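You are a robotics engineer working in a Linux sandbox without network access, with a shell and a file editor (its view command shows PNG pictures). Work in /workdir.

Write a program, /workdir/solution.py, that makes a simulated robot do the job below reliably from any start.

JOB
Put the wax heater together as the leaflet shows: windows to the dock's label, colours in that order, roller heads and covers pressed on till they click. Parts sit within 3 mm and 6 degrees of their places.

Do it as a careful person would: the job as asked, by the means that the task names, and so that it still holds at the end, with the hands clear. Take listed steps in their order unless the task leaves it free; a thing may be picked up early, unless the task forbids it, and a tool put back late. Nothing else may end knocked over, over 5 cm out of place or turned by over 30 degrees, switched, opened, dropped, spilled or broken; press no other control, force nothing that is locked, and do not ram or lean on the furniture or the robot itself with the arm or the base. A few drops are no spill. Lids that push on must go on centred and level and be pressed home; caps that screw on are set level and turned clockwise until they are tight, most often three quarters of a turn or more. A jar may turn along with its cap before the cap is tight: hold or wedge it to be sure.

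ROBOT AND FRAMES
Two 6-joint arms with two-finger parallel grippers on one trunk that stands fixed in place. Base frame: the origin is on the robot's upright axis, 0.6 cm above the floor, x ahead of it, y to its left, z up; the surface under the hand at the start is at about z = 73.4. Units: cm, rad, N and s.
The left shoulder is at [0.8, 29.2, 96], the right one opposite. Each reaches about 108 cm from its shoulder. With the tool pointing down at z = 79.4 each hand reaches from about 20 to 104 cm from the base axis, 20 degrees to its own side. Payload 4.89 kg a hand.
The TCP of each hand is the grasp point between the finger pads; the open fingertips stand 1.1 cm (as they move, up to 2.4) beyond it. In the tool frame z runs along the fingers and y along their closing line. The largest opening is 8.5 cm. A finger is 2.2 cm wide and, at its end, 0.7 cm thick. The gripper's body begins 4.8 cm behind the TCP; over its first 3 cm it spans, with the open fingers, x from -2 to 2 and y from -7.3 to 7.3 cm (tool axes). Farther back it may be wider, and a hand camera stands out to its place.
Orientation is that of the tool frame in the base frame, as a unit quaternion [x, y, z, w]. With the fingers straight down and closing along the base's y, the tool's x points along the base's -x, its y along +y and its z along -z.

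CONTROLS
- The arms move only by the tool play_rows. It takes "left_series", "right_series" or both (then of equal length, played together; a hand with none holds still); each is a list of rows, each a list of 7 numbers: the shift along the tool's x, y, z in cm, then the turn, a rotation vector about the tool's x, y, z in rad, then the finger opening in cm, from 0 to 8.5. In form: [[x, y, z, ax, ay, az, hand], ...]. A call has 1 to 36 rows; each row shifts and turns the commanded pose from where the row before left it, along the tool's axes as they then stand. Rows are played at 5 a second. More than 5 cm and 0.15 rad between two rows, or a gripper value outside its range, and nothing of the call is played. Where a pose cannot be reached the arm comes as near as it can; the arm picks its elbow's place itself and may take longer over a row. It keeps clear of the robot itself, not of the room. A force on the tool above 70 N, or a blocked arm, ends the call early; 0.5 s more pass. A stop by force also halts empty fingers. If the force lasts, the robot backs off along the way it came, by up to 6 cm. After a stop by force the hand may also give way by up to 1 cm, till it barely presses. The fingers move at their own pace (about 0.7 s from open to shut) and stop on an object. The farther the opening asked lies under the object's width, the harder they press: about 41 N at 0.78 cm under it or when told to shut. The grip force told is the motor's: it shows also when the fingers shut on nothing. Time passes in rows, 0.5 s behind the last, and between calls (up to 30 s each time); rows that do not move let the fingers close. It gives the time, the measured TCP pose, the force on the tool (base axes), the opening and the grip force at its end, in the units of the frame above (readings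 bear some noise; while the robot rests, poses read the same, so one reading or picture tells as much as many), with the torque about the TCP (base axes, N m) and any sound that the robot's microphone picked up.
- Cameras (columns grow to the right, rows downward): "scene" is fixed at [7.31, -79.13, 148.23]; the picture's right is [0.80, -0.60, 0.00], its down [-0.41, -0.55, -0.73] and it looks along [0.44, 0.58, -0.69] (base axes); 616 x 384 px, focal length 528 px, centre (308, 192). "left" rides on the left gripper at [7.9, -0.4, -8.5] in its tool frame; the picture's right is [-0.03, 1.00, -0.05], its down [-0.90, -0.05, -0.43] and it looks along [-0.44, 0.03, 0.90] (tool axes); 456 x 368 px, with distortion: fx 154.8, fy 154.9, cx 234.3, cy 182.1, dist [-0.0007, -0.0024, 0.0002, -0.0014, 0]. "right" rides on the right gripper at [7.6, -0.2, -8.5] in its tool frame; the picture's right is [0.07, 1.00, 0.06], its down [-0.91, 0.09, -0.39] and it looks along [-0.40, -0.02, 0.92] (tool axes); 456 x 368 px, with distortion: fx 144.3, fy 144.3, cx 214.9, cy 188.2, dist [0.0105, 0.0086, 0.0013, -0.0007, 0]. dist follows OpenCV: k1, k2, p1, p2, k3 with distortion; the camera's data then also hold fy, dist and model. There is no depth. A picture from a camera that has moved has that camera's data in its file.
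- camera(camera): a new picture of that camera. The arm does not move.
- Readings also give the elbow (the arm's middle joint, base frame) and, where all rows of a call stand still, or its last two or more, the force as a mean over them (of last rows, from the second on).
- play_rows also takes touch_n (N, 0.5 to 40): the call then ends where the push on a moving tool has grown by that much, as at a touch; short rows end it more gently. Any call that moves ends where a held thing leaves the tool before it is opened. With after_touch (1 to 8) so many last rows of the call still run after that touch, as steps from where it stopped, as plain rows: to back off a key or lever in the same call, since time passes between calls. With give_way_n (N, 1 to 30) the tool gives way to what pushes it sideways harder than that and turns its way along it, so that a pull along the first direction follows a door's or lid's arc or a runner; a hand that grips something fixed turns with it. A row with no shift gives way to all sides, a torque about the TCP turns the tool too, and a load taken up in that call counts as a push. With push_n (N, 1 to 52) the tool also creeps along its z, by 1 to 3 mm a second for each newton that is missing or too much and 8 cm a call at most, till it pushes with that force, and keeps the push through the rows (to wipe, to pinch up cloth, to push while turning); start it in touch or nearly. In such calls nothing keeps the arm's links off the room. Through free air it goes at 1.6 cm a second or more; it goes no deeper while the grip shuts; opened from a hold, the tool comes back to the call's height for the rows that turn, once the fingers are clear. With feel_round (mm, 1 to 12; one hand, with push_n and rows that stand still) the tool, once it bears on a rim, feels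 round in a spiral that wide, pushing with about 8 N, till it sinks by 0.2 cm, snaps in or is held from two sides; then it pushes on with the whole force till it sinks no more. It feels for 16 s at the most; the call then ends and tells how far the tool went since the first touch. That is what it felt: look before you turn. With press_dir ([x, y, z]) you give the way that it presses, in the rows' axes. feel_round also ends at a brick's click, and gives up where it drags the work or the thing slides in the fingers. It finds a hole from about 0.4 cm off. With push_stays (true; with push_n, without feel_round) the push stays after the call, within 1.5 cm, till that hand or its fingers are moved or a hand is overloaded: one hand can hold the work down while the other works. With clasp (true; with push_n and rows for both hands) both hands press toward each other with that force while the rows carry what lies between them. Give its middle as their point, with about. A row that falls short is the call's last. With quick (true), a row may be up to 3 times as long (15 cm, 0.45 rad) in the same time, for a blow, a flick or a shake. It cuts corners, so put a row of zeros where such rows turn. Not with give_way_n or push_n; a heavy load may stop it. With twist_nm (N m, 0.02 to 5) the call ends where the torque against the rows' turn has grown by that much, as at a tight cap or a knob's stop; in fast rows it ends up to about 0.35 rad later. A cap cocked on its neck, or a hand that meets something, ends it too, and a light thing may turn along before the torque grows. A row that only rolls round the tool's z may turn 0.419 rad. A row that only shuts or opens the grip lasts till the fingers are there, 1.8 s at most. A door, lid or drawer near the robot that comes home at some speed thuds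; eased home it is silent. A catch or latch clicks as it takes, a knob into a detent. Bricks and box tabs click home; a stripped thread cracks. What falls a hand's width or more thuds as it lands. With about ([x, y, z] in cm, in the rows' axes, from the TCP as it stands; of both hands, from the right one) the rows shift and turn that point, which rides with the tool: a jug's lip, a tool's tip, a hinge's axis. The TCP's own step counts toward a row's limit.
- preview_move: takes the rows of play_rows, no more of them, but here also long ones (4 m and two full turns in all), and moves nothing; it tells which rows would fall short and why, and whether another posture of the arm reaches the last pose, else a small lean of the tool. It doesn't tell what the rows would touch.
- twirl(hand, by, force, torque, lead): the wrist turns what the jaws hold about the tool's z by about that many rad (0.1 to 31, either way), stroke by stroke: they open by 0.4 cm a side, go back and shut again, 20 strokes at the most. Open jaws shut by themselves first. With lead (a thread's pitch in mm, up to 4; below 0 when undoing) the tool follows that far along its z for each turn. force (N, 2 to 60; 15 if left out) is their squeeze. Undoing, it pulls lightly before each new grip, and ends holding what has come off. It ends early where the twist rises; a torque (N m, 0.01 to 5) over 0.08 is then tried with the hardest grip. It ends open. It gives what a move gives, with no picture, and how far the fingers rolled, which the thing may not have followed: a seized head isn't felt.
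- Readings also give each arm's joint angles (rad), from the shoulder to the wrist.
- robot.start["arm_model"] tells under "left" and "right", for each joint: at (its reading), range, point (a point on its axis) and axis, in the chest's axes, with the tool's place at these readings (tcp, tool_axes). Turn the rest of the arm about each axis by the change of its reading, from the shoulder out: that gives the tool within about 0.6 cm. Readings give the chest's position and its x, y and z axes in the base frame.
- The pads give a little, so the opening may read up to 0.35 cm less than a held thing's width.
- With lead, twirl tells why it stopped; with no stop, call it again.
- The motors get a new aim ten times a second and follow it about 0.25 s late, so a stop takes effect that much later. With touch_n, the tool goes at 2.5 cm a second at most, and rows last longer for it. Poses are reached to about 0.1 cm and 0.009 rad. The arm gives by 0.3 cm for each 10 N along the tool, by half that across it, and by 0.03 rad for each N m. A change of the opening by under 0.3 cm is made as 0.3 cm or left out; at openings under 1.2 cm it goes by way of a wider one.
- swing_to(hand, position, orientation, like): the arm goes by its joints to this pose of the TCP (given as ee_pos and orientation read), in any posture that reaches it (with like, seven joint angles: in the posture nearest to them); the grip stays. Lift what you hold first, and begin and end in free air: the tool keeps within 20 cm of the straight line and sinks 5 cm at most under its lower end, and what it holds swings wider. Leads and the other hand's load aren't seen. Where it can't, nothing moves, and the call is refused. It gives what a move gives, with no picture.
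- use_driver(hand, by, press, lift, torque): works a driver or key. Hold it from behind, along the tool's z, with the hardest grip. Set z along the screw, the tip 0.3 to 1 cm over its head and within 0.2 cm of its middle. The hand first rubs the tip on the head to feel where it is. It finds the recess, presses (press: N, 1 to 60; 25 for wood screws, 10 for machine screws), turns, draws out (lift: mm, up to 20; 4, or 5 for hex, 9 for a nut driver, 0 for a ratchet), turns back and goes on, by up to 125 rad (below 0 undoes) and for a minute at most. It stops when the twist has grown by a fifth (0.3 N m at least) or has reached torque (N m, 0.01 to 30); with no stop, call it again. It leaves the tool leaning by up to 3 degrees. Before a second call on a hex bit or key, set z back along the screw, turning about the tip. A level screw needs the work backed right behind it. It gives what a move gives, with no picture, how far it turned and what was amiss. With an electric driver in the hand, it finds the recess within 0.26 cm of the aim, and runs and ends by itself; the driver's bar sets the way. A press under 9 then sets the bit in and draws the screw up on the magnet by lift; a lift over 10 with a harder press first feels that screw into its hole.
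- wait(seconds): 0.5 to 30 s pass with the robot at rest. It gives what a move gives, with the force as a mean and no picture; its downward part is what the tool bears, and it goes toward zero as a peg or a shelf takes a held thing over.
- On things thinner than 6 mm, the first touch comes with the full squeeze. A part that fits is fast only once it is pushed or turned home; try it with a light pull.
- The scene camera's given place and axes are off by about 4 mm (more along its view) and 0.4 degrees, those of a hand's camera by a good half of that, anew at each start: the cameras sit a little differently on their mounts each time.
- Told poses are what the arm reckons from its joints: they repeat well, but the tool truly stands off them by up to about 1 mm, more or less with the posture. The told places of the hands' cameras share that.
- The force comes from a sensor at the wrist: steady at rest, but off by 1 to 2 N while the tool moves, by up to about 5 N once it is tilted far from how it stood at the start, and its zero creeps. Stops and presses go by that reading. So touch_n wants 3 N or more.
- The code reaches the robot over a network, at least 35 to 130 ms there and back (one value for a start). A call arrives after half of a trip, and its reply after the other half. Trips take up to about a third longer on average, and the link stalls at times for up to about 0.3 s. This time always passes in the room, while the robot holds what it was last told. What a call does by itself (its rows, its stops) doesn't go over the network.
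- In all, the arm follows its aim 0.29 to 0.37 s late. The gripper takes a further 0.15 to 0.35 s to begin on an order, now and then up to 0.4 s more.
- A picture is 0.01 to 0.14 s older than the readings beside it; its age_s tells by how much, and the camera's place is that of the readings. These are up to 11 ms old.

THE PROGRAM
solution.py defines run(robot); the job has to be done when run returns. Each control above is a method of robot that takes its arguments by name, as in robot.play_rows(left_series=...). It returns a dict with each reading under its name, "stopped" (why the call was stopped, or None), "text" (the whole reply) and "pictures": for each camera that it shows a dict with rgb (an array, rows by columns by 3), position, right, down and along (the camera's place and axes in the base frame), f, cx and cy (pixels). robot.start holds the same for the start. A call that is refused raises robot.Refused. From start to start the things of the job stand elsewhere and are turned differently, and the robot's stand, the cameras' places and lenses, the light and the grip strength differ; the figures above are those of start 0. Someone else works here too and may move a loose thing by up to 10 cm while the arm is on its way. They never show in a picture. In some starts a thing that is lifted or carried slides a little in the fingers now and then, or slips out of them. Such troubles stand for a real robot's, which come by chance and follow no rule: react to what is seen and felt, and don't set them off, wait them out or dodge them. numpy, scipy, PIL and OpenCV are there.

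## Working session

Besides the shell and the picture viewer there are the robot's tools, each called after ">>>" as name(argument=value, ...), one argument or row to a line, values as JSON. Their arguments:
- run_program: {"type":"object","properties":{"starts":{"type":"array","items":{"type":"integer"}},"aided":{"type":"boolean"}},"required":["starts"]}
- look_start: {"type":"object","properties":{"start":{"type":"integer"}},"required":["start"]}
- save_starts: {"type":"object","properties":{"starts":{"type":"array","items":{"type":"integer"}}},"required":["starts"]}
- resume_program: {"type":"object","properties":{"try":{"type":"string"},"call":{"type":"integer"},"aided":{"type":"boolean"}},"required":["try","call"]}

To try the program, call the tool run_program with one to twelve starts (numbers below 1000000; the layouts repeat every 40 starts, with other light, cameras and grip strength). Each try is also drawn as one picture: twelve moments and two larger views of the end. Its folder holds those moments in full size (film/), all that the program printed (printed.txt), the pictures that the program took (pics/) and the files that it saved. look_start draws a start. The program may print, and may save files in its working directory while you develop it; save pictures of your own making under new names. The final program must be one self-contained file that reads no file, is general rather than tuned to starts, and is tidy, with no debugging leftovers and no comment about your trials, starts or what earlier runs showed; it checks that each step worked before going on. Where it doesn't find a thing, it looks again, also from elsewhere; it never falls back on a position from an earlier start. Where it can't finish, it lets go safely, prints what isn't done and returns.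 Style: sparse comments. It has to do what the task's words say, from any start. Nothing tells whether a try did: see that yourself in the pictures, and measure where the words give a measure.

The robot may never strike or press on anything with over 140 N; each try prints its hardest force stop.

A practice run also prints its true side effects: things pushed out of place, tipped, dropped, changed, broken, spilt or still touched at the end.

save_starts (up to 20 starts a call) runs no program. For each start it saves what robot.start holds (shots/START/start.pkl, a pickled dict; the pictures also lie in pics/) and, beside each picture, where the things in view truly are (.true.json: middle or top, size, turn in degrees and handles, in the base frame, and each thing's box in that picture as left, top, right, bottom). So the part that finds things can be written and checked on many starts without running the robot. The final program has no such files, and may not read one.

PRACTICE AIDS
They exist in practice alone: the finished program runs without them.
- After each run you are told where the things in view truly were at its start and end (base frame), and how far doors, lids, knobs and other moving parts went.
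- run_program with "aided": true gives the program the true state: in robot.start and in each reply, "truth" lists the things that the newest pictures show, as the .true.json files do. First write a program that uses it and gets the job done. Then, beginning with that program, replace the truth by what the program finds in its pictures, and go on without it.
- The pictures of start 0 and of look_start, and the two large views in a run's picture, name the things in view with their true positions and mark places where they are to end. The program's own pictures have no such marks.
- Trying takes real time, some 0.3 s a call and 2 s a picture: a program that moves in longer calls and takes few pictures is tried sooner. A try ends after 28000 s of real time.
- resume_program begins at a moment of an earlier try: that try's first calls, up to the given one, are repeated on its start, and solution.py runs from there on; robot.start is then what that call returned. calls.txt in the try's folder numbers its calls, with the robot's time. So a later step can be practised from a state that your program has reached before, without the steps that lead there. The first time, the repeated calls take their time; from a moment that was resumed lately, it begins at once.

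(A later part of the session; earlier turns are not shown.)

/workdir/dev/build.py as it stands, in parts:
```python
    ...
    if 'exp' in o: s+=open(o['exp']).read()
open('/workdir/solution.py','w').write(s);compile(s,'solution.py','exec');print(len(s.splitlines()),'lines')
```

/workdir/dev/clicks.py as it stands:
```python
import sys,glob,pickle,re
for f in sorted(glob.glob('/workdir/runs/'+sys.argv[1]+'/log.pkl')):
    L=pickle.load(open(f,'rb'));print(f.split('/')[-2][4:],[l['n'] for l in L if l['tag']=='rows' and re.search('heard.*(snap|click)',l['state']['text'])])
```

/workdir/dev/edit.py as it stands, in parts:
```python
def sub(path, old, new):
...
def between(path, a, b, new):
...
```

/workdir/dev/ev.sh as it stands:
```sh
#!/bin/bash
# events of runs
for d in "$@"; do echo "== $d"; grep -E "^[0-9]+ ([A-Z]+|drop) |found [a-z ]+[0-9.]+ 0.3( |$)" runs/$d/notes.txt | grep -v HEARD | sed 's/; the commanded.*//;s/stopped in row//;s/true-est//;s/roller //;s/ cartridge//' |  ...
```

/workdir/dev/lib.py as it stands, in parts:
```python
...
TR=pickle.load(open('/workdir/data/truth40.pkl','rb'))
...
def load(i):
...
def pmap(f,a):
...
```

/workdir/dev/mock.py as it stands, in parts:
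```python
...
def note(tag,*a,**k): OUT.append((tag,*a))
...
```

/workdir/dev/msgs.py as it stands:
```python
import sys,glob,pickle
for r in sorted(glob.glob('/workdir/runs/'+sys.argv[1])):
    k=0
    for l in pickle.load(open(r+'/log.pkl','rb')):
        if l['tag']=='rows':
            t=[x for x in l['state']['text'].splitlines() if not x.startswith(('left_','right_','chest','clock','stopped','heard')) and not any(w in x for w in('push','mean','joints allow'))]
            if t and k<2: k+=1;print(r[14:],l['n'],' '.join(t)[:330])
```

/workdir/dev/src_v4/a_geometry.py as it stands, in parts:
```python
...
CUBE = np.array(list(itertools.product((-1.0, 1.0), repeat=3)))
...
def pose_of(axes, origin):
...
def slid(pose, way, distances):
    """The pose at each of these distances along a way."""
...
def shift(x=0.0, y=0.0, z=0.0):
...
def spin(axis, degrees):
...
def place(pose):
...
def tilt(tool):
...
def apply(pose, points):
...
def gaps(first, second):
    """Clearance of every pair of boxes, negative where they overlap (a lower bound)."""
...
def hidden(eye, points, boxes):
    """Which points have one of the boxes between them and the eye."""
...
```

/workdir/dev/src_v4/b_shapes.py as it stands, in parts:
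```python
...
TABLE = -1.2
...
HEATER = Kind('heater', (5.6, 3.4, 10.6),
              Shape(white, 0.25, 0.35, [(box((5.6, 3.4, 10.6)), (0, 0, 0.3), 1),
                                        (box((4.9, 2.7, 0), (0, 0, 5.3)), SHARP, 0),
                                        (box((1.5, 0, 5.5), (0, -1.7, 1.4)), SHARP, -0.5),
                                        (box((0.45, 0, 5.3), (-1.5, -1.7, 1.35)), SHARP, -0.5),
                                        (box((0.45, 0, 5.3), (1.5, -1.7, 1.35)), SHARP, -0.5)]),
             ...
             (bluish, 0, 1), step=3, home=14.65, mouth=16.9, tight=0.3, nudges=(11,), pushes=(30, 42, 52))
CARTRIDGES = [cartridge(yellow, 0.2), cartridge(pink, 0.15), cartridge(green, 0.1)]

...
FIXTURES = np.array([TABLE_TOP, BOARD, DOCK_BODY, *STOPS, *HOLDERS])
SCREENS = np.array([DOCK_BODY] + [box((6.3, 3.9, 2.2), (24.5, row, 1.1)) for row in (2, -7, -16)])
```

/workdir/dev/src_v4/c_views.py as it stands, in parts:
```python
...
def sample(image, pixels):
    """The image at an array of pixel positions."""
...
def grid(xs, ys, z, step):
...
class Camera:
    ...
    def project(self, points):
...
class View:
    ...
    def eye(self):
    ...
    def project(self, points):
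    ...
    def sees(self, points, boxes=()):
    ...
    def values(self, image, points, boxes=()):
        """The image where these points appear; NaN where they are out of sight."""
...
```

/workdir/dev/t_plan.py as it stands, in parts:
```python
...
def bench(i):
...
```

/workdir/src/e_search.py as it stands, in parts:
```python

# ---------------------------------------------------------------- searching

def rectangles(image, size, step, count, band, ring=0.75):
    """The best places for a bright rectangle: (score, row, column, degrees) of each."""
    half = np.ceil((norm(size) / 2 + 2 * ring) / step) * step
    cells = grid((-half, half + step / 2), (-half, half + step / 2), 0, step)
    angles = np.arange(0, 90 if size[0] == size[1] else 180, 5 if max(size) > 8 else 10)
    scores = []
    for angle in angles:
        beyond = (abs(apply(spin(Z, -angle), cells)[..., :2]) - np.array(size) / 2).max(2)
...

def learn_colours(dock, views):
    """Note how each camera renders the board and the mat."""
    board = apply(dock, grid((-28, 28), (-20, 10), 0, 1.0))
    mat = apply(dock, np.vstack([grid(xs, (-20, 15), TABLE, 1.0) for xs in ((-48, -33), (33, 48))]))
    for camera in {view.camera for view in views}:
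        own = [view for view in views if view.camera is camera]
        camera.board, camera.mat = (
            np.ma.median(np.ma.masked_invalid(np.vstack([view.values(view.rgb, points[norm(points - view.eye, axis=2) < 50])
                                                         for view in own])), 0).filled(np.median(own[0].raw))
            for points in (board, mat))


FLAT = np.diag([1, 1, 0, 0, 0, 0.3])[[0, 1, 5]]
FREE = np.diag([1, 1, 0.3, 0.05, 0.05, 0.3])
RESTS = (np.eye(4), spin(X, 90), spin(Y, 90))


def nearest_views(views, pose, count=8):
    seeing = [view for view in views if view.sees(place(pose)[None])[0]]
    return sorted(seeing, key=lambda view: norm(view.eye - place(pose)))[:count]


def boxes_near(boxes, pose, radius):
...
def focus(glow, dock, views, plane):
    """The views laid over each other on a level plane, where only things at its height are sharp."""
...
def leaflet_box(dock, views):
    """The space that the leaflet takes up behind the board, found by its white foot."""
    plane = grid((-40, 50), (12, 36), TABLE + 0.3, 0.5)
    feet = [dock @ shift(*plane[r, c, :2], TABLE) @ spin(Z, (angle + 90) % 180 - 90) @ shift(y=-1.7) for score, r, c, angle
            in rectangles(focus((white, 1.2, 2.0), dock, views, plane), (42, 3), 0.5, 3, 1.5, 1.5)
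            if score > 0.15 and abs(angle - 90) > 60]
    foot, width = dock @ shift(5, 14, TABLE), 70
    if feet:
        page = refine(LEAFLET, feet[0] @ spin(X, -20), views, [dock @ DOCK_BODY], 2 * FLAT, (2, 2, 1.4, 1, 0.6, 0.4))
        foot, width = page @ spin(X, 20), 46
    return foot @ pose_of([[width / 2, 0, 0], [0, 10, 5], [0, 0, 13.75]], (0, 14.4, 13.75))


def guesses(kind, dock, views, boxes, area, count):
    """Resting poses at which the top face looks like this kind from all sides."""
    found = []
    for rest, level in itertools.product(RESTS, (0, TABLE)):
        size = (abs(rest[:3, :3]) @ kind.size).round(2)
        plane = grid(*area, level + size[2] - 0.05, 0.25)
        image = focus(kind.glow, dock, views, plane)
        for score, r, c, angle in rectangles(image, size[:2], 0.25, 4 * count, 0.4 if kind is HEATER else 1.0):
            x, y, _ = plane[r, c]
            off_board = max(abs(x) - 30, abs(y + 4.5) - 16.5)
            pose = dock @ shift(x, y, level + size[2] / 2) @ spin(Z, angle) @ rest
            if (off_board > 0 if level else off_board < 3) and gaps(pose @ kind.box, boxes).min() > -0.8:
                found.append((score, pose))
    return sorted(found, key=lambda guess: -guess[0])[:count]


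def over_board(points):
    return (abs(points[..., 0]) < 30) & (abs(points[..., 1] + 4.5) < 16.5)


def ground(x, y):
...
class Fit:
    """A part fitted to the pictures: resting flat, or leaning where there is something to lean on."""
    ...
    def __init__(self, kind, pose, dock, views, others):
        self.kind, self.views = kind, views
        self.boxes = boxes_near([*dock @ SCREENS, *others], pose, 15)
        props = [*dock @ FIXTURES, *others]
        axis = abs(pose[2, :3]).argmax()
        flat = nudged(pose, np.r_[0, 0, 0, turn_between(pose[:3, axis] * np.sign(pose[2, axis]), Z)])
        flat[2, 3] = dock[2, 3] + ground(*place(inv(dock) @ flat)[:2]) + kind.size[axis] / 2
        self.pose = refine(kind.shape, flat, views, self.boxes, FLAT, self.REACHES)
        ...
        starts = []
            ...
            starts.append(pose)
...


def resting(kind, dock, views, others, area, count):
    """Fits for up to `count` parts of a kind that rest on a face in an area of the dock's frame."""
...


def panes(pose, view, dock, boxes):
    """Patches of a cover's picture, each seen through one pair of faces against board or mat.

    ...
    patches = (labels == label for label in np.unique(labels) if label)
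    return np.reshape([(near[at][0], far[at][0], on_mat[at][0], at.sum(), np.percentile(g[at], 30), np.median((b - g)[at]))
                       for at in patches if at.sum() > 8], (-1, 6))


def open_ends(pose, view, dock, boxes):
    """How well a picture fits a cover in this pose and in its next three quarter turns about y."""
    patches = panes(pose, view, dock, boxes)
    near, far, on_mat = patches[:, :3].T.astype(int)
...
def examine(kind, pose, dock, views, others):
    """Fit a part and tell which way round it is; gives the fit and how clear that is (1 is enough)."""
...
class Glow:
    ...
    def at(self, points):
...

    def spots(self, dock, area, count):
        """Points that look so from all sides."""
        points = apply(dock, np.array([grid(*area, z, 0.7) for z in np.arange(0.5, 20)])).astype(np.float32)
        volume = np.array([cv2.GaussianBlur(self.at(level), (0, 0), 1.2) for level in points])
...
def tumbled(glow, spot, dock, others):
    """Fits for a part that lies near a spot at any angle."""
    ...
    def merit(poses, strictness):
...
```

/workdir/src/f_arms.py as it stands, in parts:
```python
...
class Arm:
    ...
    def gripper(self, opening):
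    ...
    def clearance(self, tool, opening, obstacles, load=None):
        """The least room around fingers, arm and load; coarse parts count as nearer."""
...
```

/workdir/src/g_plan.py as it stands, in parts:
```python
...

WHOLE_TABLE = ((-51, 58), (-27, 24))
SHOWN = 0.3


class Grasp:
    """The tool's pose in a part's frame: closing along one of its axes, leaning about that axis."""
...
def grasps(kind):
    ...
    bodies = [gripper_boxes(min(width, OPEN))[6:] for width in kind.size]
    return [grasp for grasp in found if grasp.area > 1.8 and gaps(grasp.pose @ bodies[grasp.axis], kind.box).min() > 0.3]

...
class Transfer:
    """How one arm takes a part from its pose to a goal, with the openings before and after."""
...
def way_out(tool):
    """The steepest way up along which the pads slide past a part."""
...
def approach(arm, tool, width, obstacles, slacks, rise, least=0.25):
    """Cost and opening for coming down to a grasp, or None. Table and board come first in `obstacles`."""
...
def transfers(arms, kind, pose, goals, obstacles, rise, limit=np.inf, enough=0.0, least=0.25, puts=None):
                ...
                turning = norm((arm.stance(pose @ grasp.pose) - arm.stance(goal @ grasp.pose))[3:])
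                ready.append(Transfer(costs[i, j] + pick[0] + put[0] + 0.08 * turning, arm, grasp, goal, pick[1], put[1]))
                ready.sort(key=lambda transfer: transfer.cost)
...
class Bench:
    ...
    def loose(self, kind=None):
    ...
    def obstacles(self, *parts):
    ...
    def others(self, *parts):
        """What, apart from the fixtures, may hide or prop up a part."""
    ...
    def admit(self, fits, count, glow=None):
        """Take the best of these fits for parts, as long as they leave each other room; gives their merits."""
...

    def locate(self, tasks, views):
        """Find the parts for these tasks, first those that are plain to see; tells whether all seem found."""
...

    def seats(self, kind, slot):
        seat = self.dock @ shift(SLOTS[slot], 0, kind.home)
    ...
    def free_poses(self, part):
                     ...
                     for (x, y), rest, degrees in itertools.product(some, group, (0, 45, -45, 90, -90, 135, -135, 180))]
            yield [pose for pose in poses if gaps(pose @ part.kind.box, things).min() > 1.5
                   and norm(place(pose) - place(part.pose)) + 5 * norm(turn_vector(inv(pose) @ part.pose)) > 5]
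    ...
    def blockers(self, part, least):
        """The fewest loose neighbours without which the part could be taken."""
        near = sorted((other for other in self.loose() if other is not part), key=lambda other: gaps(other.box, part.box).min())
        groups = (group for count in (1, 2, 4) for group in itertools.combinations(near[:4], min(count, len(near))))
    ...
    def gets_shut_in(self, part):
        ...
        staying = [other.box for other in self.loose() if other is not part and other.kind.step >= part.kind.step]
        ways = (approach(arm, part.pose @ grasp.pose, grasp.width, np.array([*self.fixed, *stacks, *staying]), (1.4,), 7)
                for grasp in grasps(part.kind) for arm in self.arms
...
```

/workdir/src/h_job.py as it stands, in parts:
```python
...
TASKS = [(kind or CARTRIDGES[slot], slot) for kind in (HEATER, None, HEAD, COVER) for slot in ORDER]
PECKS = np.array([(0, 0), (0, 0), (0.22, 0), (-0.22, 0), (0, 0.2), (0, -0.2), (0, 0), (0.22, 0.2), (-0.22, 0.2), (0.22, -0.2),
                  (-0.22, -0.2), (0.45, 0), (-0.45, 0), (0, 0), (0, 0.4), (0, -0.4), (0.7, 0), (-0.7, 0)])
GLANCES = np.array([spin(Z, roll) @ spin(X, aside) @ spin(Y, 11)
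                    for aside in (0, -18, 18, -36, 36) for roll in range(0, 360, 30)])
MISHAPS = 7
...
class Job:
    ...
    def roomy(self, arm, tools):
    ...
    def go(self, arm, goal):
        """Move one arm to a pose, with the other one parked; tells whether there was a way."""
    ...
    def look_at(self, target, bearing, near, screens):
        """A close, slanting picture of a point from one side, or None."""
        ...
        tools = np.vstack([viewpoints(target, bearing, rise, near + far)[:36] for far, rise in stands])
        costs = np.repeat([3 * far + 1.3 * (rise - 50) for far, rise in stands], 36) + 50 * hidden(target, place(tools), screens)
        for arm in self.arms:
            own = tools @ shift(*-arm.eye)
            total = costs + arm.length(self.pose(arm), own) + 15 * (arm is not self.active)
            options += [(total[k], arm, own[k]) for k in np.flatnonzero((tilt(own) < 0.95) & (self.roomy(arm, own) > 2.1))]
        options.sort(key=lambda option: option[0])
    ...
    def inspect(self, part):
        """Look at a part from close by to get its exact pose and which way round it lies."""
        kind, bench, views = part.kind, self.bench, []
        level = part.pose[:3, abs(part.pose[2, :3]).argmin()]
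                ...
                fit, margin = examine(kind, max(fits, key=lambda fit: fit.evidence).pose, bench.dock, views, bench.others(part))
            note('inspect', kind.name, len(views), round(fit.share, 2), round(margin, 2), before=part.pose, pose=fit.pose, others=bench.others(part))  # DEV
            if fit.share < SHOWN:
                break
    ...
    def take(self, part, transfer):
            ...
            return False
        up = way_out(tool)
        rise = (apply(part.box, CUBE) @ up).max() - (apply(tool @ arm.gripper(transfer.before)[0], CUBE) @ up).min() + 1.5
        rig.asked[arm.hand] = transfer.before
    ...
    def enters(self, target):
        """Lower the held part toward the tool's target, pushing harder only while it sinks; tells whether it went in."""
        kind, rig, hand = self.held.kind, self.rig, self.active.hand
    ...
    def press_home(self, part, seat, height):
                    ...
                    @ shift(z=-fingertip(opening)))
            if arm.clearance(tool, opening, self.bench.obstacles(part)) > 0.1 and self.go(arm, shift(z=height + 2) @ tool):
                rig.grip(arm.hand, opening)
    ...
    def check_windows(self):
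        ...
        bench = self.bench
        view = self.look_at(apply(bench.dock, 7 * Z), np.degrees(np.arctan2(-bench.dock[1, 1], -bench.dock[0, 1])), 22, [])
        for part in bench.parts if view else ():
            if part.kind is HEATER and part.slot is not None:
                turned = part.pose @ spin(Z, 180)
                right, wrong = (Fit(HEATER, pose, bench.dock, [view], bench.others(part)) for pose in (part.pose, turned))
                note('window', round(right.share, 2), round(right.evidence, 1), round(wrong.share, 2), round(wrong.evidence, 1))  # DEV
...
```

>>> run_program(
  starts=[100,80,82,83,86,88],
  aided=true,
)

```text
start 100: the program ran to its end; ended at 1160 s after 509 calls; force stops 0; side effects: none; picture: runs/024_start100/film.png
truly, at the start (base frame, cm): cartridge heater middle [26.1, 35.8, 75.9], turned -86.0 degrees; yellow wax cartridge middle [40.2, -35.8, 78.7], turned -159.0 degrees; cartridge heater middle [50.6, 22.6, 79.6], turned 4.0 degrees; pink wax cartridge middle [52.7, -39.3, 75.5], turned -171.0 degrees; cartridge heater middle [46.2, 32.5, 78.4], turned -165.0 degrees; green wax cartridge middle [39.4, -11.1, 79.9], turned -150.0 degrees; roller head middle [35.4, 18.5, 75.5], turned 4.0 degrees; dust cover middle [28.8, -20.8, 76.0], turned 50.0 degrees; roller head middle [32.2, 2.5, 75.5], turned -162.0 degrees; dust cover middle [43.7, 18.0, 76.0], turned 116.0 degrees; roller head middle [57.1, 7.3, 75.5], turned -36.0 degrees; dust cover middle [58.1, -10.2, 76.0], turned -123.0 degrees; wax heater leaflet middle [73.5, -1.0, 86.4], turned -87.0 degrees; towel middle [70.0, 37.6, 75.6], its own corners [[79.7, 41.8, 75.4], [76.7, 31.6, 73.4], [77.0, 32.7, 74.0], [63.0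, 49.5, 74.2]], 23% lying open; heater dock middle [47.4, -0.7, 76.1], turned -85.0 degrees; black job board middle [43.0, -1.1, 74.8], turned -85.0 degrees
truly, at the end (base frame, cm): cartridge heater middle [48.1, -8.3, 80.8], turned -85.0 degrees; yellow wax cartridge middle [46.7, 7.0, 83.5], turned -85.0 degrees; cartridge heater middle [46.7, 6.9, 80.8], turned -85.0 degrees; pink wax cartridge middle [47.5, -0.6, 83.6], turned 95.0 degrees; cartridge heater middle [47.5, -0.7, 80.8], turned -85.0 degrees; green wax cartridge middle [48.2, -8.4, 83.6], turned -85.0 degrees; roller head middle [47.5, -0.6, 89.8], turned 95.0 degrees; dust cover middle [48.1, -8.3, 88.9], turned 95.0 degrees; roller head middle [46.7, 7.0, 89.8], turned -84.0 degrees; dust cover middle [47.5, -0.7, 88.9], turned 96.0 degrees; roller head middle [48.1, -8.4, 89.9], turned 96.0 degrees; dust cover middle [46.7, 6.9, 88.9], turned 95.0 degrees; pump head middle [65.5, -77.2, 79.9], turned -85.0 degrees
clock 1160.1 real 1384 cpu 71 275 TROUBLE stopped in row 9 (right hand): the hel

start 80: the program ran to its end; ended at 955 s after 438 calls; force stops 0; side effects: none; picture: runs/024_start80/film.png
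truly, at the start (base frame, cm): cartridge heater middle [59.4, 2.5, 81.0], turned -46.0 degrees; yellow wax cartridge middle [39.0, -33.5, 81.3], turned 54.0 degrees; cartridge heater middle [56.6, 22.7, 81.0], turned -156.0 degrees; pink wax cartridge middle [53.8, -29.1, 81.3], turned 91.0 degrees; cartridge heater middle [49.8, 28.5, 79.8], turned 141.0 degrees; green wax cartridge middle [35.8, -29.8, 81.3], turned -88.0 degrees; roller head middle [37.7, 7.4, 76.8], turned 58.0 degrees; dust cover middle [32.3, -21.7, 77.4], turned 34.0 degrees; roller head middle [39.3, 15.9, 76.8], turned -78.0 degrees; dust cover middle [32.1, -37.0, 77.0], turned 177.0 degrees; roller head middle [33.2, 22.4, 76.8], turned -8.0 degrees; dust cover middle [37.0, -11.7, 77.4], turned 58.0 degrees; heater dock middle [50.8, -4.7, 77.5], turned -88.0 degrees; black job board middle [46.3, -4.9, 76.2], turned -88.0 degrees; wax heater leaflet middle [79.2, -14.7, 87.7], turned -87.0 degrees; torn diaphragm middle [74.9, -69.3, 75.5], turned -98.0 degrees
truly, at the end (base frame, cm): cartridge heater middle [50.5, 2.9, 82.2], turned -87.0 degrees; yellow wax cartridge middle [50.4, 3.0, 84.9], turned -87.0 degrees; cartridge heater middle [50.9, -4.7, 82.2], turned -88.0 degrees; pink wax cartridge middle [50.8, -4.7, 84.9], turned 92.0 degrees; cartridge heater middle [51.2, -12.4, 82.2], turned -87.0 degrees; green wax cartridge middle [51.2, -12.4, 84.9], turned -88.0 degrees; roller head middle [51.2, -12.4, 91.1], turned 92.0 degrees; dust cover middle [50.5, 2.9, 90.3], turned 92.0 degrees; roller head middle [50.8, -4.7, 91.1], turned 92.0 degrees; dust cover middle [51.2, -12.4, 90.3], turned -87.0 degrees; roller head middle [50.4, 3.0, 91.1], turned 93.0 degrees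; dust cover middle [50.9, -4.7, 90.3], turned 93.0 degrees; pump head middle [64.9, -82.0, 81.3], turned -88.0 degrees
clock 955.1 real 1151 cpu 56 213 TROUBLE the roller head has been moved

start 82: the program ran to its end; ended at 1123 s after 494 calls; force stops 0; side effects: none; picture: runs/024_start82/film.png
truly, at the start (base frame, cm): cartridge heater middle [44.3, -0.7, 80.4], turned 175.0 degrees; yellow wax cartridge middle [61.5, -39.7, 75.0], turned -180.0 degrees; cartridge heater middle [75.2, 10.9, 80.4], turned -97.0 degrees; pink wax cartridge middle [67.2, -38.3, 75.0], turned -174.0 degrees; cartridge heater middle [66.4, 32.8, 79.2], turned 131.0 degrees; green wax cartridge middle [45.2, -42.1, 75.0], turned -15.0 degrees; roller head middle [53.3, 29.0, 76.2], turned -48.0 degrees; dust cover middle [51.4, 13.0, 76.8], turned 162.0 degrees; roller head middle [68.1, -19.9, 76.2], turned 64.0 degrees; dust cover middle [48.7, -8.3, 77.9], turned 84.0 degrees; roller head middle [75.0, 26.4, 76.2], turned 111.0 degrees; dust cover middle [74.3, -22.8, 76.8], turned 22.0 degrees; heater dock middle [65.3, -1.2, 76.9], turned -91.0 degrees; black job board middle [60.8, -1.2, 75.6], turned -91.0 degrees
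truly, at the end (base frame, cm): cartridge heater middle [65.4, 6.4, 81.6], turned -91.0 degrees; yellow wax cartridge middle [65.3, 6.5, 84.3], turned -91.0 degrees; cartridge heater middle [65.3, -1.2, 81.6], turned -91.0 degrees; pink wax cartridge middle [65.3, -1.3, 84.3], turned 89.0 degrees; cartridge heater middle [65.1, -8.9, 81.6], turned -91.0 degrees; green wax cartridge middle [65.1, -8.9, 84.3], turned 89.0 degrees; roller head middle [65.2, -1.3, 90.6], turned 89.0 degrees; dust cover middle [65.4, 6.4, 89.7], turned 89.0 degrees; roller head middle [65.1, -8.9, 90.6], turned 89.0 degrees; dust cover middle [65.3, -1.2, 89.7], turned 89.0 degrees; roller head middle [65.3, 6.5, 90.5], turned 89.0 degrees; dust cover middle [65.1, -8.9, 89.7], turned 89.0 degrees
clock 1123.1 real 1299 cpu 85 170 TROUBLE the fingers met something

start 83: the program ran to its end; ended at 892 s after 391 calls; force stops 0; side effects: none; picture: runs/024_start83/film.png
truly, at the start (base frame, cm): cartridge heater middle [54.8, 28.4, 80.4], turned 17.0 degrees; yellow wax cartridge middle [49.6, -33.6, 79.5], turned 133.0 degrees; cartridge heater middle [71.2, 15.6, 80.4], turned -96.0 degrees; pink wax cartridge middle [57.3, -26.1, 80.7], turned 75.0 degrees; cartridge heater middle [66.3, 25.5, 80.4], turned 132.0 degrees; green wax cartridge middle [58.1, -35.6, 79.5], turned 150.0 degrees; roller head middle [71.2, -2.0, 76.3], turned -158.0 degrees; dust cover middle [43.5, 4.7, 76.8], turned -21.0 degrees; roller head middle [48.3, 13.4, 76.3], turned -38.0 degrees; dust cover middle [49.2, 20.4, 76.8], turned -31.0 degrees; roller head middle [73.5, 5.9, 76.3], turned 129.0 degrees; dust cover middle [51.4, -15.5, 76.8], turned 109.0 degrees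; wax heater leaflet middle [89.3, -14.2, 87.2], turned -119.0 degrees; heater dock middle [61.7, -1.9, 76.9], turned -105.0 degrees; black job board middle [57.3, -0.7, 75.6], turned -105.0 degrees
truly, at the end (base frame, cm): cartridge heater middle [59.8, -9.2, 81.6], turned -105.0 degrees; yellow wax cartridge middle [63.7, 5.6, 84.3], turned 75.0 degrees; cartridge heater middle [61.8, -1.8, 81.6], turned -105.0 degrees; pink wax cartridge middle [61.9, -1.8, 84.3], turned 75.0 degrees; cartridge heater middle [63.7, 5.5, 81.6], turned -105.0 degrees; green wax cartridge middle [59.9, -9.1, 84.3], turned 75.0 degrees; roller head middle [59.9, -9.1, 90.6], turned 75.0 degrees; dust cover middle [63.7, 5.5, 89.7], turned 75.0 degrees; roller head middle [63.7, 5.6, 90.6], turned 76.0 degrees; dust cover middle [59.8, -9.2, 89.7], turned 75.0 degrees; roller head middle [61.8, -1.8, 90.6], turned 75.0 degrees; dust cover middle [61.8, -1.8, 89.7], turned 75.0 degrees; pump head middle [52.4, -79.9, 80.7], turned -105.0 degrees
clock 892.0 real 1089 cpu 52

start 86: the program ran to its end; ended at 1320 s after 587 calls; force stops 0; side effects: none; picture: runs/024_start86/film.png
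truly, at the start (base frame, cm): cartridge heater middle [38.6, -13.3, 80.8], turned 122.0 degrees; yellow wax cartridge middle [44.7, -39.2, 81.1], turned 5.0 degrees; cartridge heater middle [32.0, 23.2, 79.6], turned -46.0 degrees; pink wax cartridge middle [55.7, -39.0, 81.1], turned -170.0 degrees; cartridge heater middle [57.1, 18.9, 80.8], turned 58.0 degrees; green wax cartridge middle [37.0, -34.7, 81.1], turned 91.0 degrees; roller head middle [40.6, 24.2, 75.5], turned -161.0 degrees; dust cover middle [35.1, -0.3, 77.2], turned 86.0 degrees; roller head middle [61.0, 9.5, 76.7], turned -73.0 degrees; dust cover middle [53.7, -28.3, 77.2], turned 93.0 degrees; roller head middle [35.8, 7.9, 76.7], turned 12.0 degrees; dust cover middle [61.6, -13.3, 77.2], turned -89.0 degrees; heater dock middle [52.4, -9.8, 77.3], turned -89.0 degrees; wax heater leaflet middle [77.5, -7.2, 87.6], turned -92.0 degrees; black job board middle [47.9, -9.9, 76.0], turned -89.0 degrees; towel middle [77.5, 26.8, 76.8], its own corners [[87.6, 30.4, 76.6], [83.9, 20.4, 74.6], [84.2, 21.5, 75.2], [71.4, 39.2, 75.4]], 23% lying open
truly, at the end (base frame, cm): cartridge heater middle [52.4, -9.8, 82.0], turned -88.0 degrees; yellow wax cartridge middle [52.2, -2.2, 84.7], turned 92.0 degrees; cartridge heater middle [52.2, -2.2, 82.0], turned -89.0 degrees; pink wax cartridge middle [52.4, -9.8, 84.7], turned -89.0 degrees; cartridge heater middle [52.7, -17.4, 82.0], turned -89.0 degrees; green wax cartridge middle [52.7, -17.3, 84.7], turned 91.0 degrees; roller head middle [52.2, -2.2, 91.0], turned 92.0 degrees; dust cover middle [52.4, -9.8, 90.1], turned 91.0 degrees; roller head middle [52.7, -17.3, 91.0], turned 91.0 degrees; dust cover middle [52.7, -17.4, 90.1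], turned 91.0 degrees; roller head middle [52.4, -9.8, 91.0], turned 92.0 degrees; dust cover middle [52.2, -2.2, 90.1], turned -88.0 degrees
clock 1319.8 real 1520 cpu 125 70 TROUBLE stopped in row 29 (right hand): the hel 306 TROUBLE stopped in row 12 (right hand): the he 512 TROUBLE no part for this step is in sight

start 88: the program ran to its end; ended at 1046 s after 452 calls; force stops 0; side effects: none; picture: runs/024_start88/film.png
truly, at the start (base frame, cm): cartridge heater middle [36.7, 20.2, 80.0], turned -69.0 degrees; yellow wax cartridge middle [43.1, -34.0, 79.1], turned -74.0 degrees; cartridge heater middle [37.1, 8.0, 80.0], turned -130.0 degrees; pink wax cartridge middle [51.8, -24.8, 80.3], turned 84.0 degrees; cartridge heater middle [51.5, 24.7, 80.0], turned -112.0 degrees; green wax cartridge middle [50.3, -34.1, 79.1], turned 16.0 degrees; roller head middle [65.0, 22.8, 75.8], turned -119.0 degrees; dust cover middle [37.9, -28.6, 76.4], turned 143.0 degrees; roller head middle [61.0, 3.5, 75.8], turned 109.0 degrees; dust cover middle [33.3, 0.3, 76.4], turned -166.0 degrees; roller head middle [32.3, 30.1, 74.6], turned 86.0 degrees; dust cover middle [59.8, -10.1, 76.4], turned -76.0 degrees; towel middle [81.5, 33.1, 75.9], its own corners [[91.9, 35.4, 75.7], [87.0, 25.9, 73.7], [87.5, 27.0, 74.3], [76.9, 46.1, 74.6]], 23% lying open; heater dock middle [52.2, -0.3, 76.5], turned -96.0 degrees; wax heater leaflet middle [78.3, -11.4, 86.7], turned -86.0 degrees; black job board middle [47.7, 0.2, 75.2], turned -96.0 degrees
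truly, at the end (base frame, cm): cartridge heater middle [52.2, -0.3, 81.2], turned -95.0 degrees; yellow wax cartridge middle [53.0, 7.4, 83.9], turned -96.0 degrees; cartridge heater middle [51.5, -7.8, 81.2], turned -96.0 degrees; pink wax cartridge middle [52.2, -0.3, 83.9], turned 85.0 degrees; cartridge heater middle [52.9, 7.3, 81.2], turned -96.0 degrees; green wax cartridge middle [51.5, -7.8, 83.9], turned 84.0 degrees; roller head middle [53.0, 7.4, 90.1], turned 85.0 degrees; dust cover middle [51.5, -7.8, 89.3], turned 84.0 degrees; roller head middle [51.5, -7.8, 90.1], turned 85.0 degrees; dust cover middle [52.2, -0.3, 89.3], turned 85.0 degrees; roller head middle [52.1, -0.3, 90.1], turned 85.0 degrees; dust cover middle [52.9, 7.3, 89.3], turned 85.0 degrees; pump head middle [55.5, -78.8, 80.3], turned -96.0 degrees
clock 1045.7 real 1210 cpu 60
```

```bash
cd /workdir; python3 dev/clicks.py '024_*'; dev/ev.sh 024_start100 024_start80 024_start82 024_start83 024_start86 024_start88; python3 dev/msgs.py '024*' | cut -c1-200; awk '$1>=150 && $1<=215' runs/024_start82/notes.txt | grep -v -E "found (roller|cover)" | cut -c1-140; python3 dev/trace.py 024_start82 168 171 | cut -c1-250; awk '$1>=306' runs/024_start86/notes.txt | grep -E "found cover|survey" | cut -c1-140;  python3 dev/where.py 024_start86 cover 0 500
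```

```text
start100 [326, 354, 401, 425, 471, 502]
start80 [291, 323, 349, 372, 395, 431]
start82 [307, 334, 414, 437, 461, 486]
start83 [222, 250, 296, 336, 360, 383]
start86 [384, 413, 460, 483, 508, 580]
start88 [258, 286, 334, 358, 390, 445]
== 024_start100
56 MOVE head early
129 MOVE heater 0.25
230 MOVE pink 0.25
275 TROUBLE  9 (right hand): the held thing left the tool
366 MOVE head 0.25
439 MOVE cover 0.25
== 024_start80
170 SLID yellow |  [-0.16  0.    0.  ] yaw -0.4 tilt 1/1
213 TROUBLE the head has been moved
240 found cover 0.24 0.3 0.24 |  [ 13.24 -49.44   0.13] yaw -31.7 tilt 90/90
== 024_start82
50 found cover 0.38 0.3 0.62 |  [ 0.15 -0.04  0.08] yaw 89.9 tilt 90/90
167 MOVE yellow -0.1
170 TROUBLE the fingers met something
206 MOVE yellow -0.1
248 MOVE pink 0.25
364 MOVE cover 0.25
382 MOVE head 0.25
== 024_start83
262 MOVE head 0.25
308 MOVE cover 0.25
== 024_start86
65 MOVE cover early
70 TROUBLE  29 (right hand): the held thing left the tool
97 found cover 0.3 0.3 0.3 |  [ 31.93 -15.73  -0.02] yaw -66.1 tilt 90/90
122 found cover 0.43 0.3 0.43 |  [ 0.23  0.04 -0.02] yaw -89.3 tilt 90/90
130 MOVE cover early
234 SLID green |  [-0.03 -0.04  0.03] yaw -0.3 tilt 1/1
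306 TROUBLE  12 (right hand): the held thing left the tool
334 found cover 0.24 0.3 0.24 |  [ 21.8  -20.45   1.18] yaw 0.4 tilt 90/90
426 MOVE head 0.25
512 TROUBLE no part for this step is in sight
552 MOVE cover 0.25
== 024_start88
55 MOVE head early
75 MOVE cover early
299 MOVE head 0.25
411 MOVE cover 0.25
150 across green cartridge 2 15 0.76 0.2 | true-est [ 0.04 -0.1   0.08] yaw -0.2 tilt 0/1
152   over [ 0.    0.04 10.33] [-0.6, 1.2, -2.0] False 
153   mouth [-0.02 -0.08  7.71] [-0.6, 0.6, 0.1] False 
154   lower [-0.01 -0.02  0.74] [-1.9, 1.4, 15.8] False 
155   press [ 0.06 -0.04 -0.06] [-2.5, -1.4, 38.0] False 
157 released green cartridge | true-est [ 0.12 -0.09  0.03] yaw -0.1 tilt 1/0
157 state 8
167 inspect yellow cartridge 4 0.67 3.48 | true-est [-0.06 -0.11  0.03] yaw -0.3 tilt 90/90
167 MOVE yellow cartridge -0.1
169 hover yellow cartridge 0.56 right x 7 7 2.1 | true-est [-0.06 -0.11  0.03] yaw -0.3 tilt 90/90
170 TROUBLE the fingers met something
197 survey 8 12
197 found pink cartridge 0.6 | true-est [ 0.02 -0.14  0.03] yaw -0.5 tilt 90/90
197 found yellow cartridge 0.63 | true-est [-0.06 -0.05  0.03] yaw -0.7 tilt 90/90
197 state 8
206 inspect yellow cartridge 4 0.67 4.64 | true-est [-0.04 -0.08  0.03] yaw -0.5 tilt 90/90
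206 MOVE yellow cartridge -0.1
208 hover yellow cartridge 0.61 right x 0 0 2.0 | true-est [-0.04 -0.08  0.03] yaw -0.5 tilt 90/90
215 released yellow cartridge | true-est [-0.04  0.04  0.03] yaw 0.9 tilt 90/90
215 state 8
168 r 17 {} p [41.95 -2.98  4.81] z [0.133, -0.003, -0.991] y [0.017, -1.0, 0.006] F [-0.09 -0.5   0.2 ] M [0.06 0.01 0.04] 5.6 371.1 
170 r 7 {'touch_n': 7} p [41.97 -2.93  2.6 ] z [0.127, 0.008, -0.992] y [0.025, -1.0, -0.005] F [ 0.3 -0.2  1. ] M [0.09 0.04 0.02] 5.6 373.5 stopped in row 7 (right hand): the force on the tool changed by as much as was asked; the commanded pose now
171 r 8 {} p [41.97 -2.93  2.61] z [0.127, 0.005, -0.992] y [0.025, -1.0, -0.002] F [0.5  0.01 1.  ] M [0.07 0.06 0.01] 5.6 375.8 
334 survey 6 12
334 found cover 0.63 | true-est [ 0.04  0.05 -0.02] yaw 90.0 tilt 90/90
334 found cover 0.61 | true-est [ 0.    0.03 -0.02] yaw -0.5 tilt 90/90
334 found cover 0.24 0.3 0.24 | true-est [ 21.8  -20.45   1.18] yaw 0.4 tilt 90/90
359 survey 6 24
359 found cover 0.63 | true-est [ 0.03  0.06 -0.02] yaw -89.8 tilt 90/90
359 found cover 0.6 | true-est [ 0.    0.04 -0.02] yaw -0.8 tilt 90/90
540 survey 1 12
540 found cover 0.46 | true-est [ 0.28  0.03 -0.02] yaw -89.1 tilt 90/90
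1 dust cover [ -9.9 -17.1   1.7 174.7  90. ]
1 dust cover [  18.5    0.9    1.7 -178.3   90. ]
1 dust cover [ 3.7  9.1  1.7 -0.3 90. ]
74 dust cover [ 54.2   4.5   0.5 113.7  90. ]
141 dust cover [-21.   -6.    1.7  -0.3  90. ]
478 dust cover [  -0.1    0.    21.7 -179.3    0. ]
487 dust cover [ -0.    0.   14.6 179.7   0. ]
```

```bash
cd /workdir; cat > /tmp/e.py <<'E'
import sys;sys.path.insert(0,'dev')
from edit import *
f='src/g_plan.py'
between(f,"    def locate(self","    def seats(self",'''    def fits_at(self, kind, poses, views):
        nearest = [nearest_views(views, pose) for pose in poses]
        return [Fit(kind, pose, self.dock, near, self.others()) for pose, near in zip(poses, nearest) if near]

    def locate(self, tasks, views):
        """Find the parts for these tasks, first those that are plain to see; tells whether all seem found."""
        counts, merits = collections.Counter(kind for kind, _ in tasks), []
        last_seen = {kind: [part.pose for part in self.loose(kind)] for kind in counts}
        self.parts = [part for part in self.parts if part.slot is not None]
        for kind, count in counts.items():
            poses = last_seen[kind] + resting(kind, self.dock, views, self.others(), 4 + 3 * count)
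            self.admit([fit for fit in self.fits_at(kind, poses, views) if self.merit(fit) > kind.sure], count)
        for kind, count in (counts - collections.Counter(part.kind for part in self.loose())).items():
            poses = last_seen[kind] + resting(kind, self.dock, views, self.others(), 7 + 3 * count)
            if kind.step == tasks[0][0].step:
                heights = np.arange(0, kind.depth, 0.8)
                poses += [pose for slot in range(3) for pose in slid(self.seats(kind, slot)[0], Z, heights)]
            glow, fits = self.glow(kind, views), self.fits_at(kind, poses, views)
            for spot in glow.spots(self.dock, 3 + count):
                fits += tumbled(glow, spot, self.dock, self.others())
            merits += self.admit([fit for fit in fits if fit.share > 0.22], count, glow)
        return len(self.loose()) == len(tasks) and min(merits, default=1) > 0.55

''')
sub(f,"WHOLE_TABLE = ((-51, 58), (-27, 24))\nSHOWN = 0.3\n\n\n","")
f='src/e_search.py'
between(f,"def resting(kind","def panes(","")
between(f,"def guesses(kind","def over_board",'''def resting(kind, dock, views, others, count):
    """Resting poses, each way round, at the places where a top face looks like this kind from all sides."""
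    found, things = [], [*dock @ FIXTURES[2:], *others]
    for rest, level in itertools.product(RESTS, (0, TABLE)):
        size = (abs(rest[:3, :3]) @ kind.size).round(2)
        plane = grid(*WHOLE_TABLE, level + size[2] - 0.05, 0.25)
        image = focus(kind.glow, dock, views, plane)
        for score, r, c, angle in rectangles(image, size[:2], 0.25, 4 * count, 0.4 if kind is HEATER else 1.0):
            x, y, _ = plane[r, c]
            off_board = max(abs(x) - 30, abs(y + 4.5) - 16.5)
            pose = dock @ shift(x, y, level + size[2] / 2) @ spin(Z, angle) @ rest
            if (off_board > 0 if level else off_board < 3) and gaps(pose @ kind.box, things).min() > -0.8:
                found.append((score, pose))
    return [pose @ flip for _, pose in sorted(found, key=lambda guess: -guess[0])[:count] for flip in kind.flips]


''')
sub(f,"def spots(self, dock, area, count):","def spots(self, dock, count):")
sub(f,"grid(*area, z, 0.7)","grid(*WHOLE_TABLE, z, 0.7)")
sub(f,"""FLAT = np.diag([1, 1, 0, 0, 0, 0.3])[[0, 1, 5]]
FREE = np.diag([1, 1, 0.3, 0.05, 0.05, 0.3])
RESTS = (np.eye(4), spin(X, 90), spin(Y, 90))


""","")
sub(f,"-- searching\n\n","""-- searching

WHOLE_TABLE = ((-51, 58), (-27, 24))
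RESTS = (np.eye(4), spin(X, 90), spin(Y, 90))
FLAT = np.diag([1, 1, 0, 0, 0, 0.3])[[0, 1, 5]]
FREE = np.diag([1, 1, 0.3, 0.05, 0.05, 0.3])


""")
sub('src/h_job.py',"if fit.share < SHOWN:","if fit.share < 0.3:")
E
python3 /tmp/e.py; timeout 570 python3 dev/t_locate.py 024_start86:334 024_start86:97 024_start80:240 '024_*' '021_*' | cut -c1-220
```

```text
32 cases
024_start86:97 v12 12s unsure; PHANTOM cover [ 37.7 -27.1   0.5] (0.3, 0.3); missed ust cover [54.2  4.5  0.5] 90
024_start86:359 v24 8s unsure; missed ust cover [54.2  4.5  0.5] 90
```

```bash
cd /workdir; cat > dev/lint.py <<'E'
import ast,re,collections,builtins
s=open('/workdir/solution.py').read();t=ast.parse(s)
words=collections.Counter(re.findall(r'[A-Za-z_]\w*',re.sub(r'""".*?"""','',s,flags=re.S)))
top=set(dir(builtins))
for n in ast.walk(t):
    if isinstance(n,(ast.FunctionDef,ast.ClassDef)):
        top.add(n.name)
        if words[n.name]<2 and n.name!='run': print('unused',n.name)
    if isinstance(n,ast.alias):
        top.add(n.asname or n.name)
        if words[n.asname or n.name]<2: print('unused import',n.name)
for n in t.body:
    if isinstance(n,ast.Assign):
        for m in ast.walk(n):
            if isinstance(m,ast.Name) and isinstance(m.ctx,ast.Store):
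                top.add(m.id)
                if words[m.id]<2: print('unused',m.id)
st={n.attr for n in ast.walk(t) if isinstance(n,ast.Attribute) and isinstance(n.ctx,ast.Store)};ld={n.attr for n in ast.walk(t) if isinstance(n,ast.Attribute) and isinstance(n.ctx,ast.Load)}
print('attrs never read',st-ld)
fs=[n for n in t.body if isinstance(n,ast.FunctionDef)]+[m for n in t.body if isinstance(n,ast.ClassDef) for m in n.body if isinstance(m,ast.FunctionDef)]
for f in fs:
    S={m.id for m in ast.walk(f) if isinstance(m,ast.Name) and isinstance(m.ctx,ast.Store)}|{m.arg for m in ast.walk(f) if isinstance(m,ast.arg)}
    Ld={m.id for m in ast.walk(f) if isinstance(m,ast.Name) and isinstance(m.ctx,ast.Load)}
    if S-Ld-{'_','self'}: print('unused local',f.name,S-Ld-{'_'})
    if Ld-S-top: print('undefined',f.name,Ld-S-top)
for i,l in enumerate(s.splitlines(),1):
    if len(l)>120: print(i,len(l),l.strip()[:60])
print('DEV' in s,'\n\n\n\n' in s)
E
python3 dev/build.py final; python3 dev/lint.py
```

```text
1840 lines
attrs never read {'views'}
undefined run {'trouble'}
undefined play {'refusal'}
undefined work {'trouble'}
561 124 np.ma.median(np.ma.masked_invalid(np.vstack([view.values(vie
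590 123 feet = [dock @ shift(*plane[r, c, :2], TABLE) @ spin(Z, (ang
683 123 return np.reshape([(near[at][0], far[at][0], on_mat[at][0], 
1123 121 return [grasp for grasp in found if grasp.area > 1.8 and gap
1187 122 ready.append(Transfer(costs[i, j] + pick[0] + put[0] + 0.08 
1302 124 poses = [self.dock @ shift(x, y, ground(x, y) + abs(rest[2, 
1312 121 goals = [goal for goal in goals if any(self.to_seat(part, sl
1324 128 near = sorted((other for other in self.loose() if other is n
1334 121 ways = (approach(arm, part.pose @ grasp.pose, grasp.width, n
1344 126 PECKS = np.array([(0, 0), (0, 0), (0.22, 0), (-0.22, 0), (0,
1465 123 stands = [(x + aside, y + aside, 31, 0, -5) for x, y in ((41
1469 126 @ spin(Z, 90 - arm.sign * yaw) @ spin(Y, 180 - lean - (0 if 
1486 129 costs = np.repeat([3 * far + 1.3 * (rise - 50) for far, rise
1490 123 options += [(total[k], arm, own[k]) for k in np.flatnonzero(
1545 128 fit, margin = examine(kind, max(fits, key=lambda fit: fit.ev
1562 122 rise = (apply(part.box, CUBE) @ up).max() - (apply(tool @ ar
1617 121 """Lower the held part toward the tool's target, pushing har
1685 123 if arm.clearance(tool, opening, self.bench.obstacles(part)) 
1786 123 view = self.look_at(apply(bench.dock, 7 * Z), np.degrees(np.
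1790 122 right, wrong = (Fit(HEATER, pose, bench.dock, [view], bench.
False False
```

```bash
cd /workdir; cat > /tmp/e.py <<'E'
import sys;sys.path.insert(0,'dev')
from edit import *
f='src/e_search.py'
between(f,"def learn_colours","def nearest_views",'''def usual_colour(views, points):
    colours = np.vstack([view.values(view.rgb, points[norm(points - view.eye, axis=2) < 50]) for view in views])
    return np.ma.median(np.ma.masked_invalid(colours), 0).filled(np.median(views[0].raw))


def learn_colours(dock, views):
    """Note how each camera renders the board and the mat."""
    board = apply(dock, grid((-28, 28), (-20, 10), 0, 1.0))
    mat = apply(dock, np.vstack([grid(xs, (-20, 15), TABLE, 1.0) for xs in ((-48, -33), (33, 48))]))
    for camera in {view.camera for view in views}:
        own = [view for view in views if view.camera is camera]
        camera.board, camera.mat = usual_colour(own, board), usual_colour(own, mat)


''')
between(f,"    feet = [dock @","    foot, width = dock","""    strips = rectangles(focus((white, 1.2, 2.0), dock, views, plane), (42, 3), 0.5, 3, 1.5, 1.5)
    feet = [dock @ shift(*plane[r, c, :2], TABLE) @ spin(Z, (angle + 90) % 180 - 90) @ shift(y=-1.7)
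            for score, r, c, angle in strips if score > 0.15 and abs(angle - 90) > 60]
""")
between(f,"    return np.reshape([(near","\n\ndef open_ends","""    return np.reshape([(near[at][0], far[at][0], on_mat[at][0], at.sum(), np.percentile(g[at], 30),
                        np.median((b - g)[at])) for at in patches if at.sum() > 8], (-1, 6))
""")
sub(f,"        self.kind, self.views = kind, views\n        self.boxes = boxes_near([*dock @ SCREENS, *others], pose, 15)\n","        self.kind, self.boxes = kind, boxes_near([*dock @ SCREENS, *others], pose, 15)\n")
f='src/g_plan.py'
sub(f,"    return [grasp for grasp in found if grasp.area > 1.8 and gaps","    return [grasp for grasp in found\n            if grasp.area > 1.8 and gaps")
sub(f,"                ready.append(Transfer(costs[i, j] + pick[0] + put[0] + 0.08 * turning, arm,","                cost = costs[i, j] + pick[0] + put[0] + 0.08 * turning\n                ready.append(Transfer(cost, arm,")
between(f,"            poses = [self.dock @ shift(x, y, ground","            yield [pose for","""            height = abs(group[0][2, :3]) @ part.kind.size / 2
            poses = [self.dock @ shift(x, y, ground(x, y) + height) @ spin(Z, yaw) @ rest
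                     for (x, y), rest, yaw in itertools.product(some, group, (0, 45, -45, 90, -90, 135, -135, 180))]
""")
sub(f,"goals = [goal for goal in goals if any(self.to_seat","goals = [goal for goal in goals\n                         if any(self.to_seat")
sub(f,"near = sorted((other for other in self.loose() if other is not part), key=lambda other: gaps(other.box, part.box).min())","near = [other for other in self.loose() if other is not part]\n        near.sort(key=lambda other: gaps(other.box, part.box).min())")
sub(f,"        ways = (approach(arm, part.pose @ grasp.pose, grasp.width, np.array([*self.fixed, *stacks, *staying]), (1.4,), 7)","        obstacles = np.array([*self.fixed, *stacks, *staying])\n        ways = (approach(arm, part.pose @ grasp.pose, grasp.width, obstacles, (1.4,), 7)")
f='src/h_job.py'
between(f,"PECKS =","GLANCES","""PECKS = np.array([(0, 0), (0, 0), (0.22, 0), (-0.22, 0), (0, 0.2), (0, -0.2),
                  (0, 0), (0.22, 0.2), (-0.22, 0.2), (0.22, -0.2), (-0.22, -0.2), (0.45, 0), (-0.45, 0),
                  (0, 0), (0, 0.4), (0, -0.4), (0.7, 0), (-0.7, 0)])
""")
between(f,"        stands = [(x + aside","                looks = ","""        spots = ((41, -20), (41, 4), (24, 4), (24, -20), (7, -20), (7, 4))
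        stands = [(x + aside, y + aside, 31, 0, -5) for x, y in spots]
        for arm in sorted(self.arms, key=lambda arm: arm is not self.active):
            for x, y, z, yaw, lean in [*stands, *extra]:
                inward, tipping = (1, 0) if y < -15 else (-1, 0 if yaw else 2.5)
                tools = np.array([self.bench.dock @ shift(-arm.sign * x, y + inward * back, z)
                                  @ spin(Z, 90 - arm.sign * yaw) @ spin(Y, 180 - lean - tipping * back)
                                  @ shift(*-arm.eye) for back in range(0, 25, 2)])
""")
sub(f," for far, rise in stands], 36) + 50 * hidden(target, place(tools), screens)"," for far, rise in stands], 36)\n        costs += 50 * hidden(target, place(tools), screens)")
sub(f,"            options += [(total[k], arm, own[k]) for k in np.flatnonzero((tilt(own) < 0.95) & (self.roomy(arm, own) > 2.1))]","            usable = (tilt(own) < 0.95) & (self.roomy(arm, own) > 2.1)\n            options += [(total[k], arm, own[k]) for k in np.flatnonzero(usable)]")
between(f,"        kind, bench, views = part.kind, self.bench, []","            note('inspect'","""        kind, dock, others, views = part.kind, self.bench.dock, self.bench.others(part), []
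        level = part.pose[:3, abs(part.pose[2, :3]).argmin()]
        for first in (45, 0):
            bearings = np.degrees(np.arctan2(level[1], level[0])) + first + np.arange(0, 360, 90)
            views += filter(None, [self.look_at(place(part.pose), bearing, 15 + 0.7 * kind.size[2], others)
                                   for bearing in bearings])
            if len(views) < 2:
                continue
            fit, margin = examine(kind, part.pose, dock, views, others)
            if fit.share < kind.sure + 0.1:
                fits = [fit, *tumbled(self.bench.glow(kind, views, part), place(part.pose), dock, others)]
                fit, margin = examine(kind, max(fits, key=lambda fit: fit.evidence).pose, dock, views, others)
""")
sub(f,"pose=fit.pose, others=bench.others(part))  # DEV","pose=fit.pose, others=others)  # DEV")
sub(f,"""        up = way_out(tool)
        rise = (apply(part.box, CUBE) @ up).max() - (apply(tool @ arm.gripper(transfer.before)[0], CUBE) @ up).min() + 1.5""","""        up, pad = way_out(tool), tool @ arm.gripper(transfer.before)[0]
        rise = (apply(part.box, CUBE) @ up).max() - (apply(pad, CUBE) @ up).min() + 1.5""")
sub(f,'''"""Lower the held part toward the tool's target, pushing harder only while it sinks; tells whether it went in."""''','''"""Lower the tool toward its target, pushing harder only while it sinks; tells whether the part went in."""''')
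sub(f,"            if arm.clearance(tool, opening, self.bench.obstacles(part)) > 0.1 and self.go(","            room = arm.clearance(tool, opening, self.bench.obstacles(part))\n            if room > 0.1 and self.go(")
sub(f,"        view = self.look_at(apply(bench.dock, 7 * Z), np.degrees(np.arctan2(-bench.dock[1, 1], -bench.dock[0, 1])), 22, [])","        bearing = np.degrees(np.arctan2(-bench.dock[1, 1], -bench.dock[0, 1]))\n        view = self.look_at(apply(bench.dock, 7 * Z), bearing, 22, [])")
sub(f,"""                turned = part.pose @ spin(Z, 180)
                right, wrong = (Fit(HEATER, pose, bench.dock, [view], bench.others(part)) for""","""                turned, others = part.pose @ spin(Z, 180), bench.others(part)
                right, wrong = (Fit(HEATER, pose, bench.dock, [view], others) for""")
sub('src/b_shapes.py',"CARTRIDGES = [","# In the leaflet's order: left to right as seen from the label's side.\nCARTRIDGES = [")
E
python3 /tmp/e.py; python3 dev/build.py final; python3 dev/lint.py; python3 dev/mock.py 20 3
cat > /tmp/lf.py <<'E'
import os;os.environ['OPENBLAS_NUM_THREADS']='1'
exec(open('/workdir/dev/lib.py').read())
def one(i):
    V,d=load(i);lf=[t for t in TR[i] if 'leaflet' in t['name']][0]
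    b=leaflet_box(d,V);foot=b@inv(pose_of([[23,0,0],[0,10,5],[0,0,13.75]],(0,14.4,13.75)));page=foot@spin(X,-20)
    g=grid((-21,21),(0,28),0,.17)[::-1][...,[0,2,1]];P=apply(page,g)
    v=max(V,key=lambda v:v.sees(P[::10,::10]).mean()**2*cv2.contourArea(v.project(P[[0,0,-1,-1],[0,-1,-1,0]]).astype('f4')))
    im=sample(v.raw,v.project(P))[...,::-1];return cv2.resize((im*(230/np.percentile(im,90))).clip(0,255).astype('u1'),(220,147),interpolation=cv2.INTER_AREA)
R=pmap(one,range(40));cv2.imwrite('/tmp/m.png',np.vstack([np.hstack(R[i:i+8]) for i in range(0,40,8)]))
E
python3 /tmp/lf.py
```

```text
1855 lines
attrs never read set()
undefined run {'trouble'}
undefined play {'refusal'}
undefined work {'trouble'}
False False
20: left 0 rows 2337 risk 2.2x439 legs 3.6 routes 148/0 5s cpu 24s MOVE roller head early MOVE cover early MOVE heater 0.25 MOVE pink cartridge 0.25 MOVE roller head 0.25 X 14 14 14
3: left 0 rows 1988 risk 2.4x390 legs 3.6 routes 121/0 5s cpu 16s MOVE roller head 0.25 MOVE cover 0.25 X 14 14 14
```

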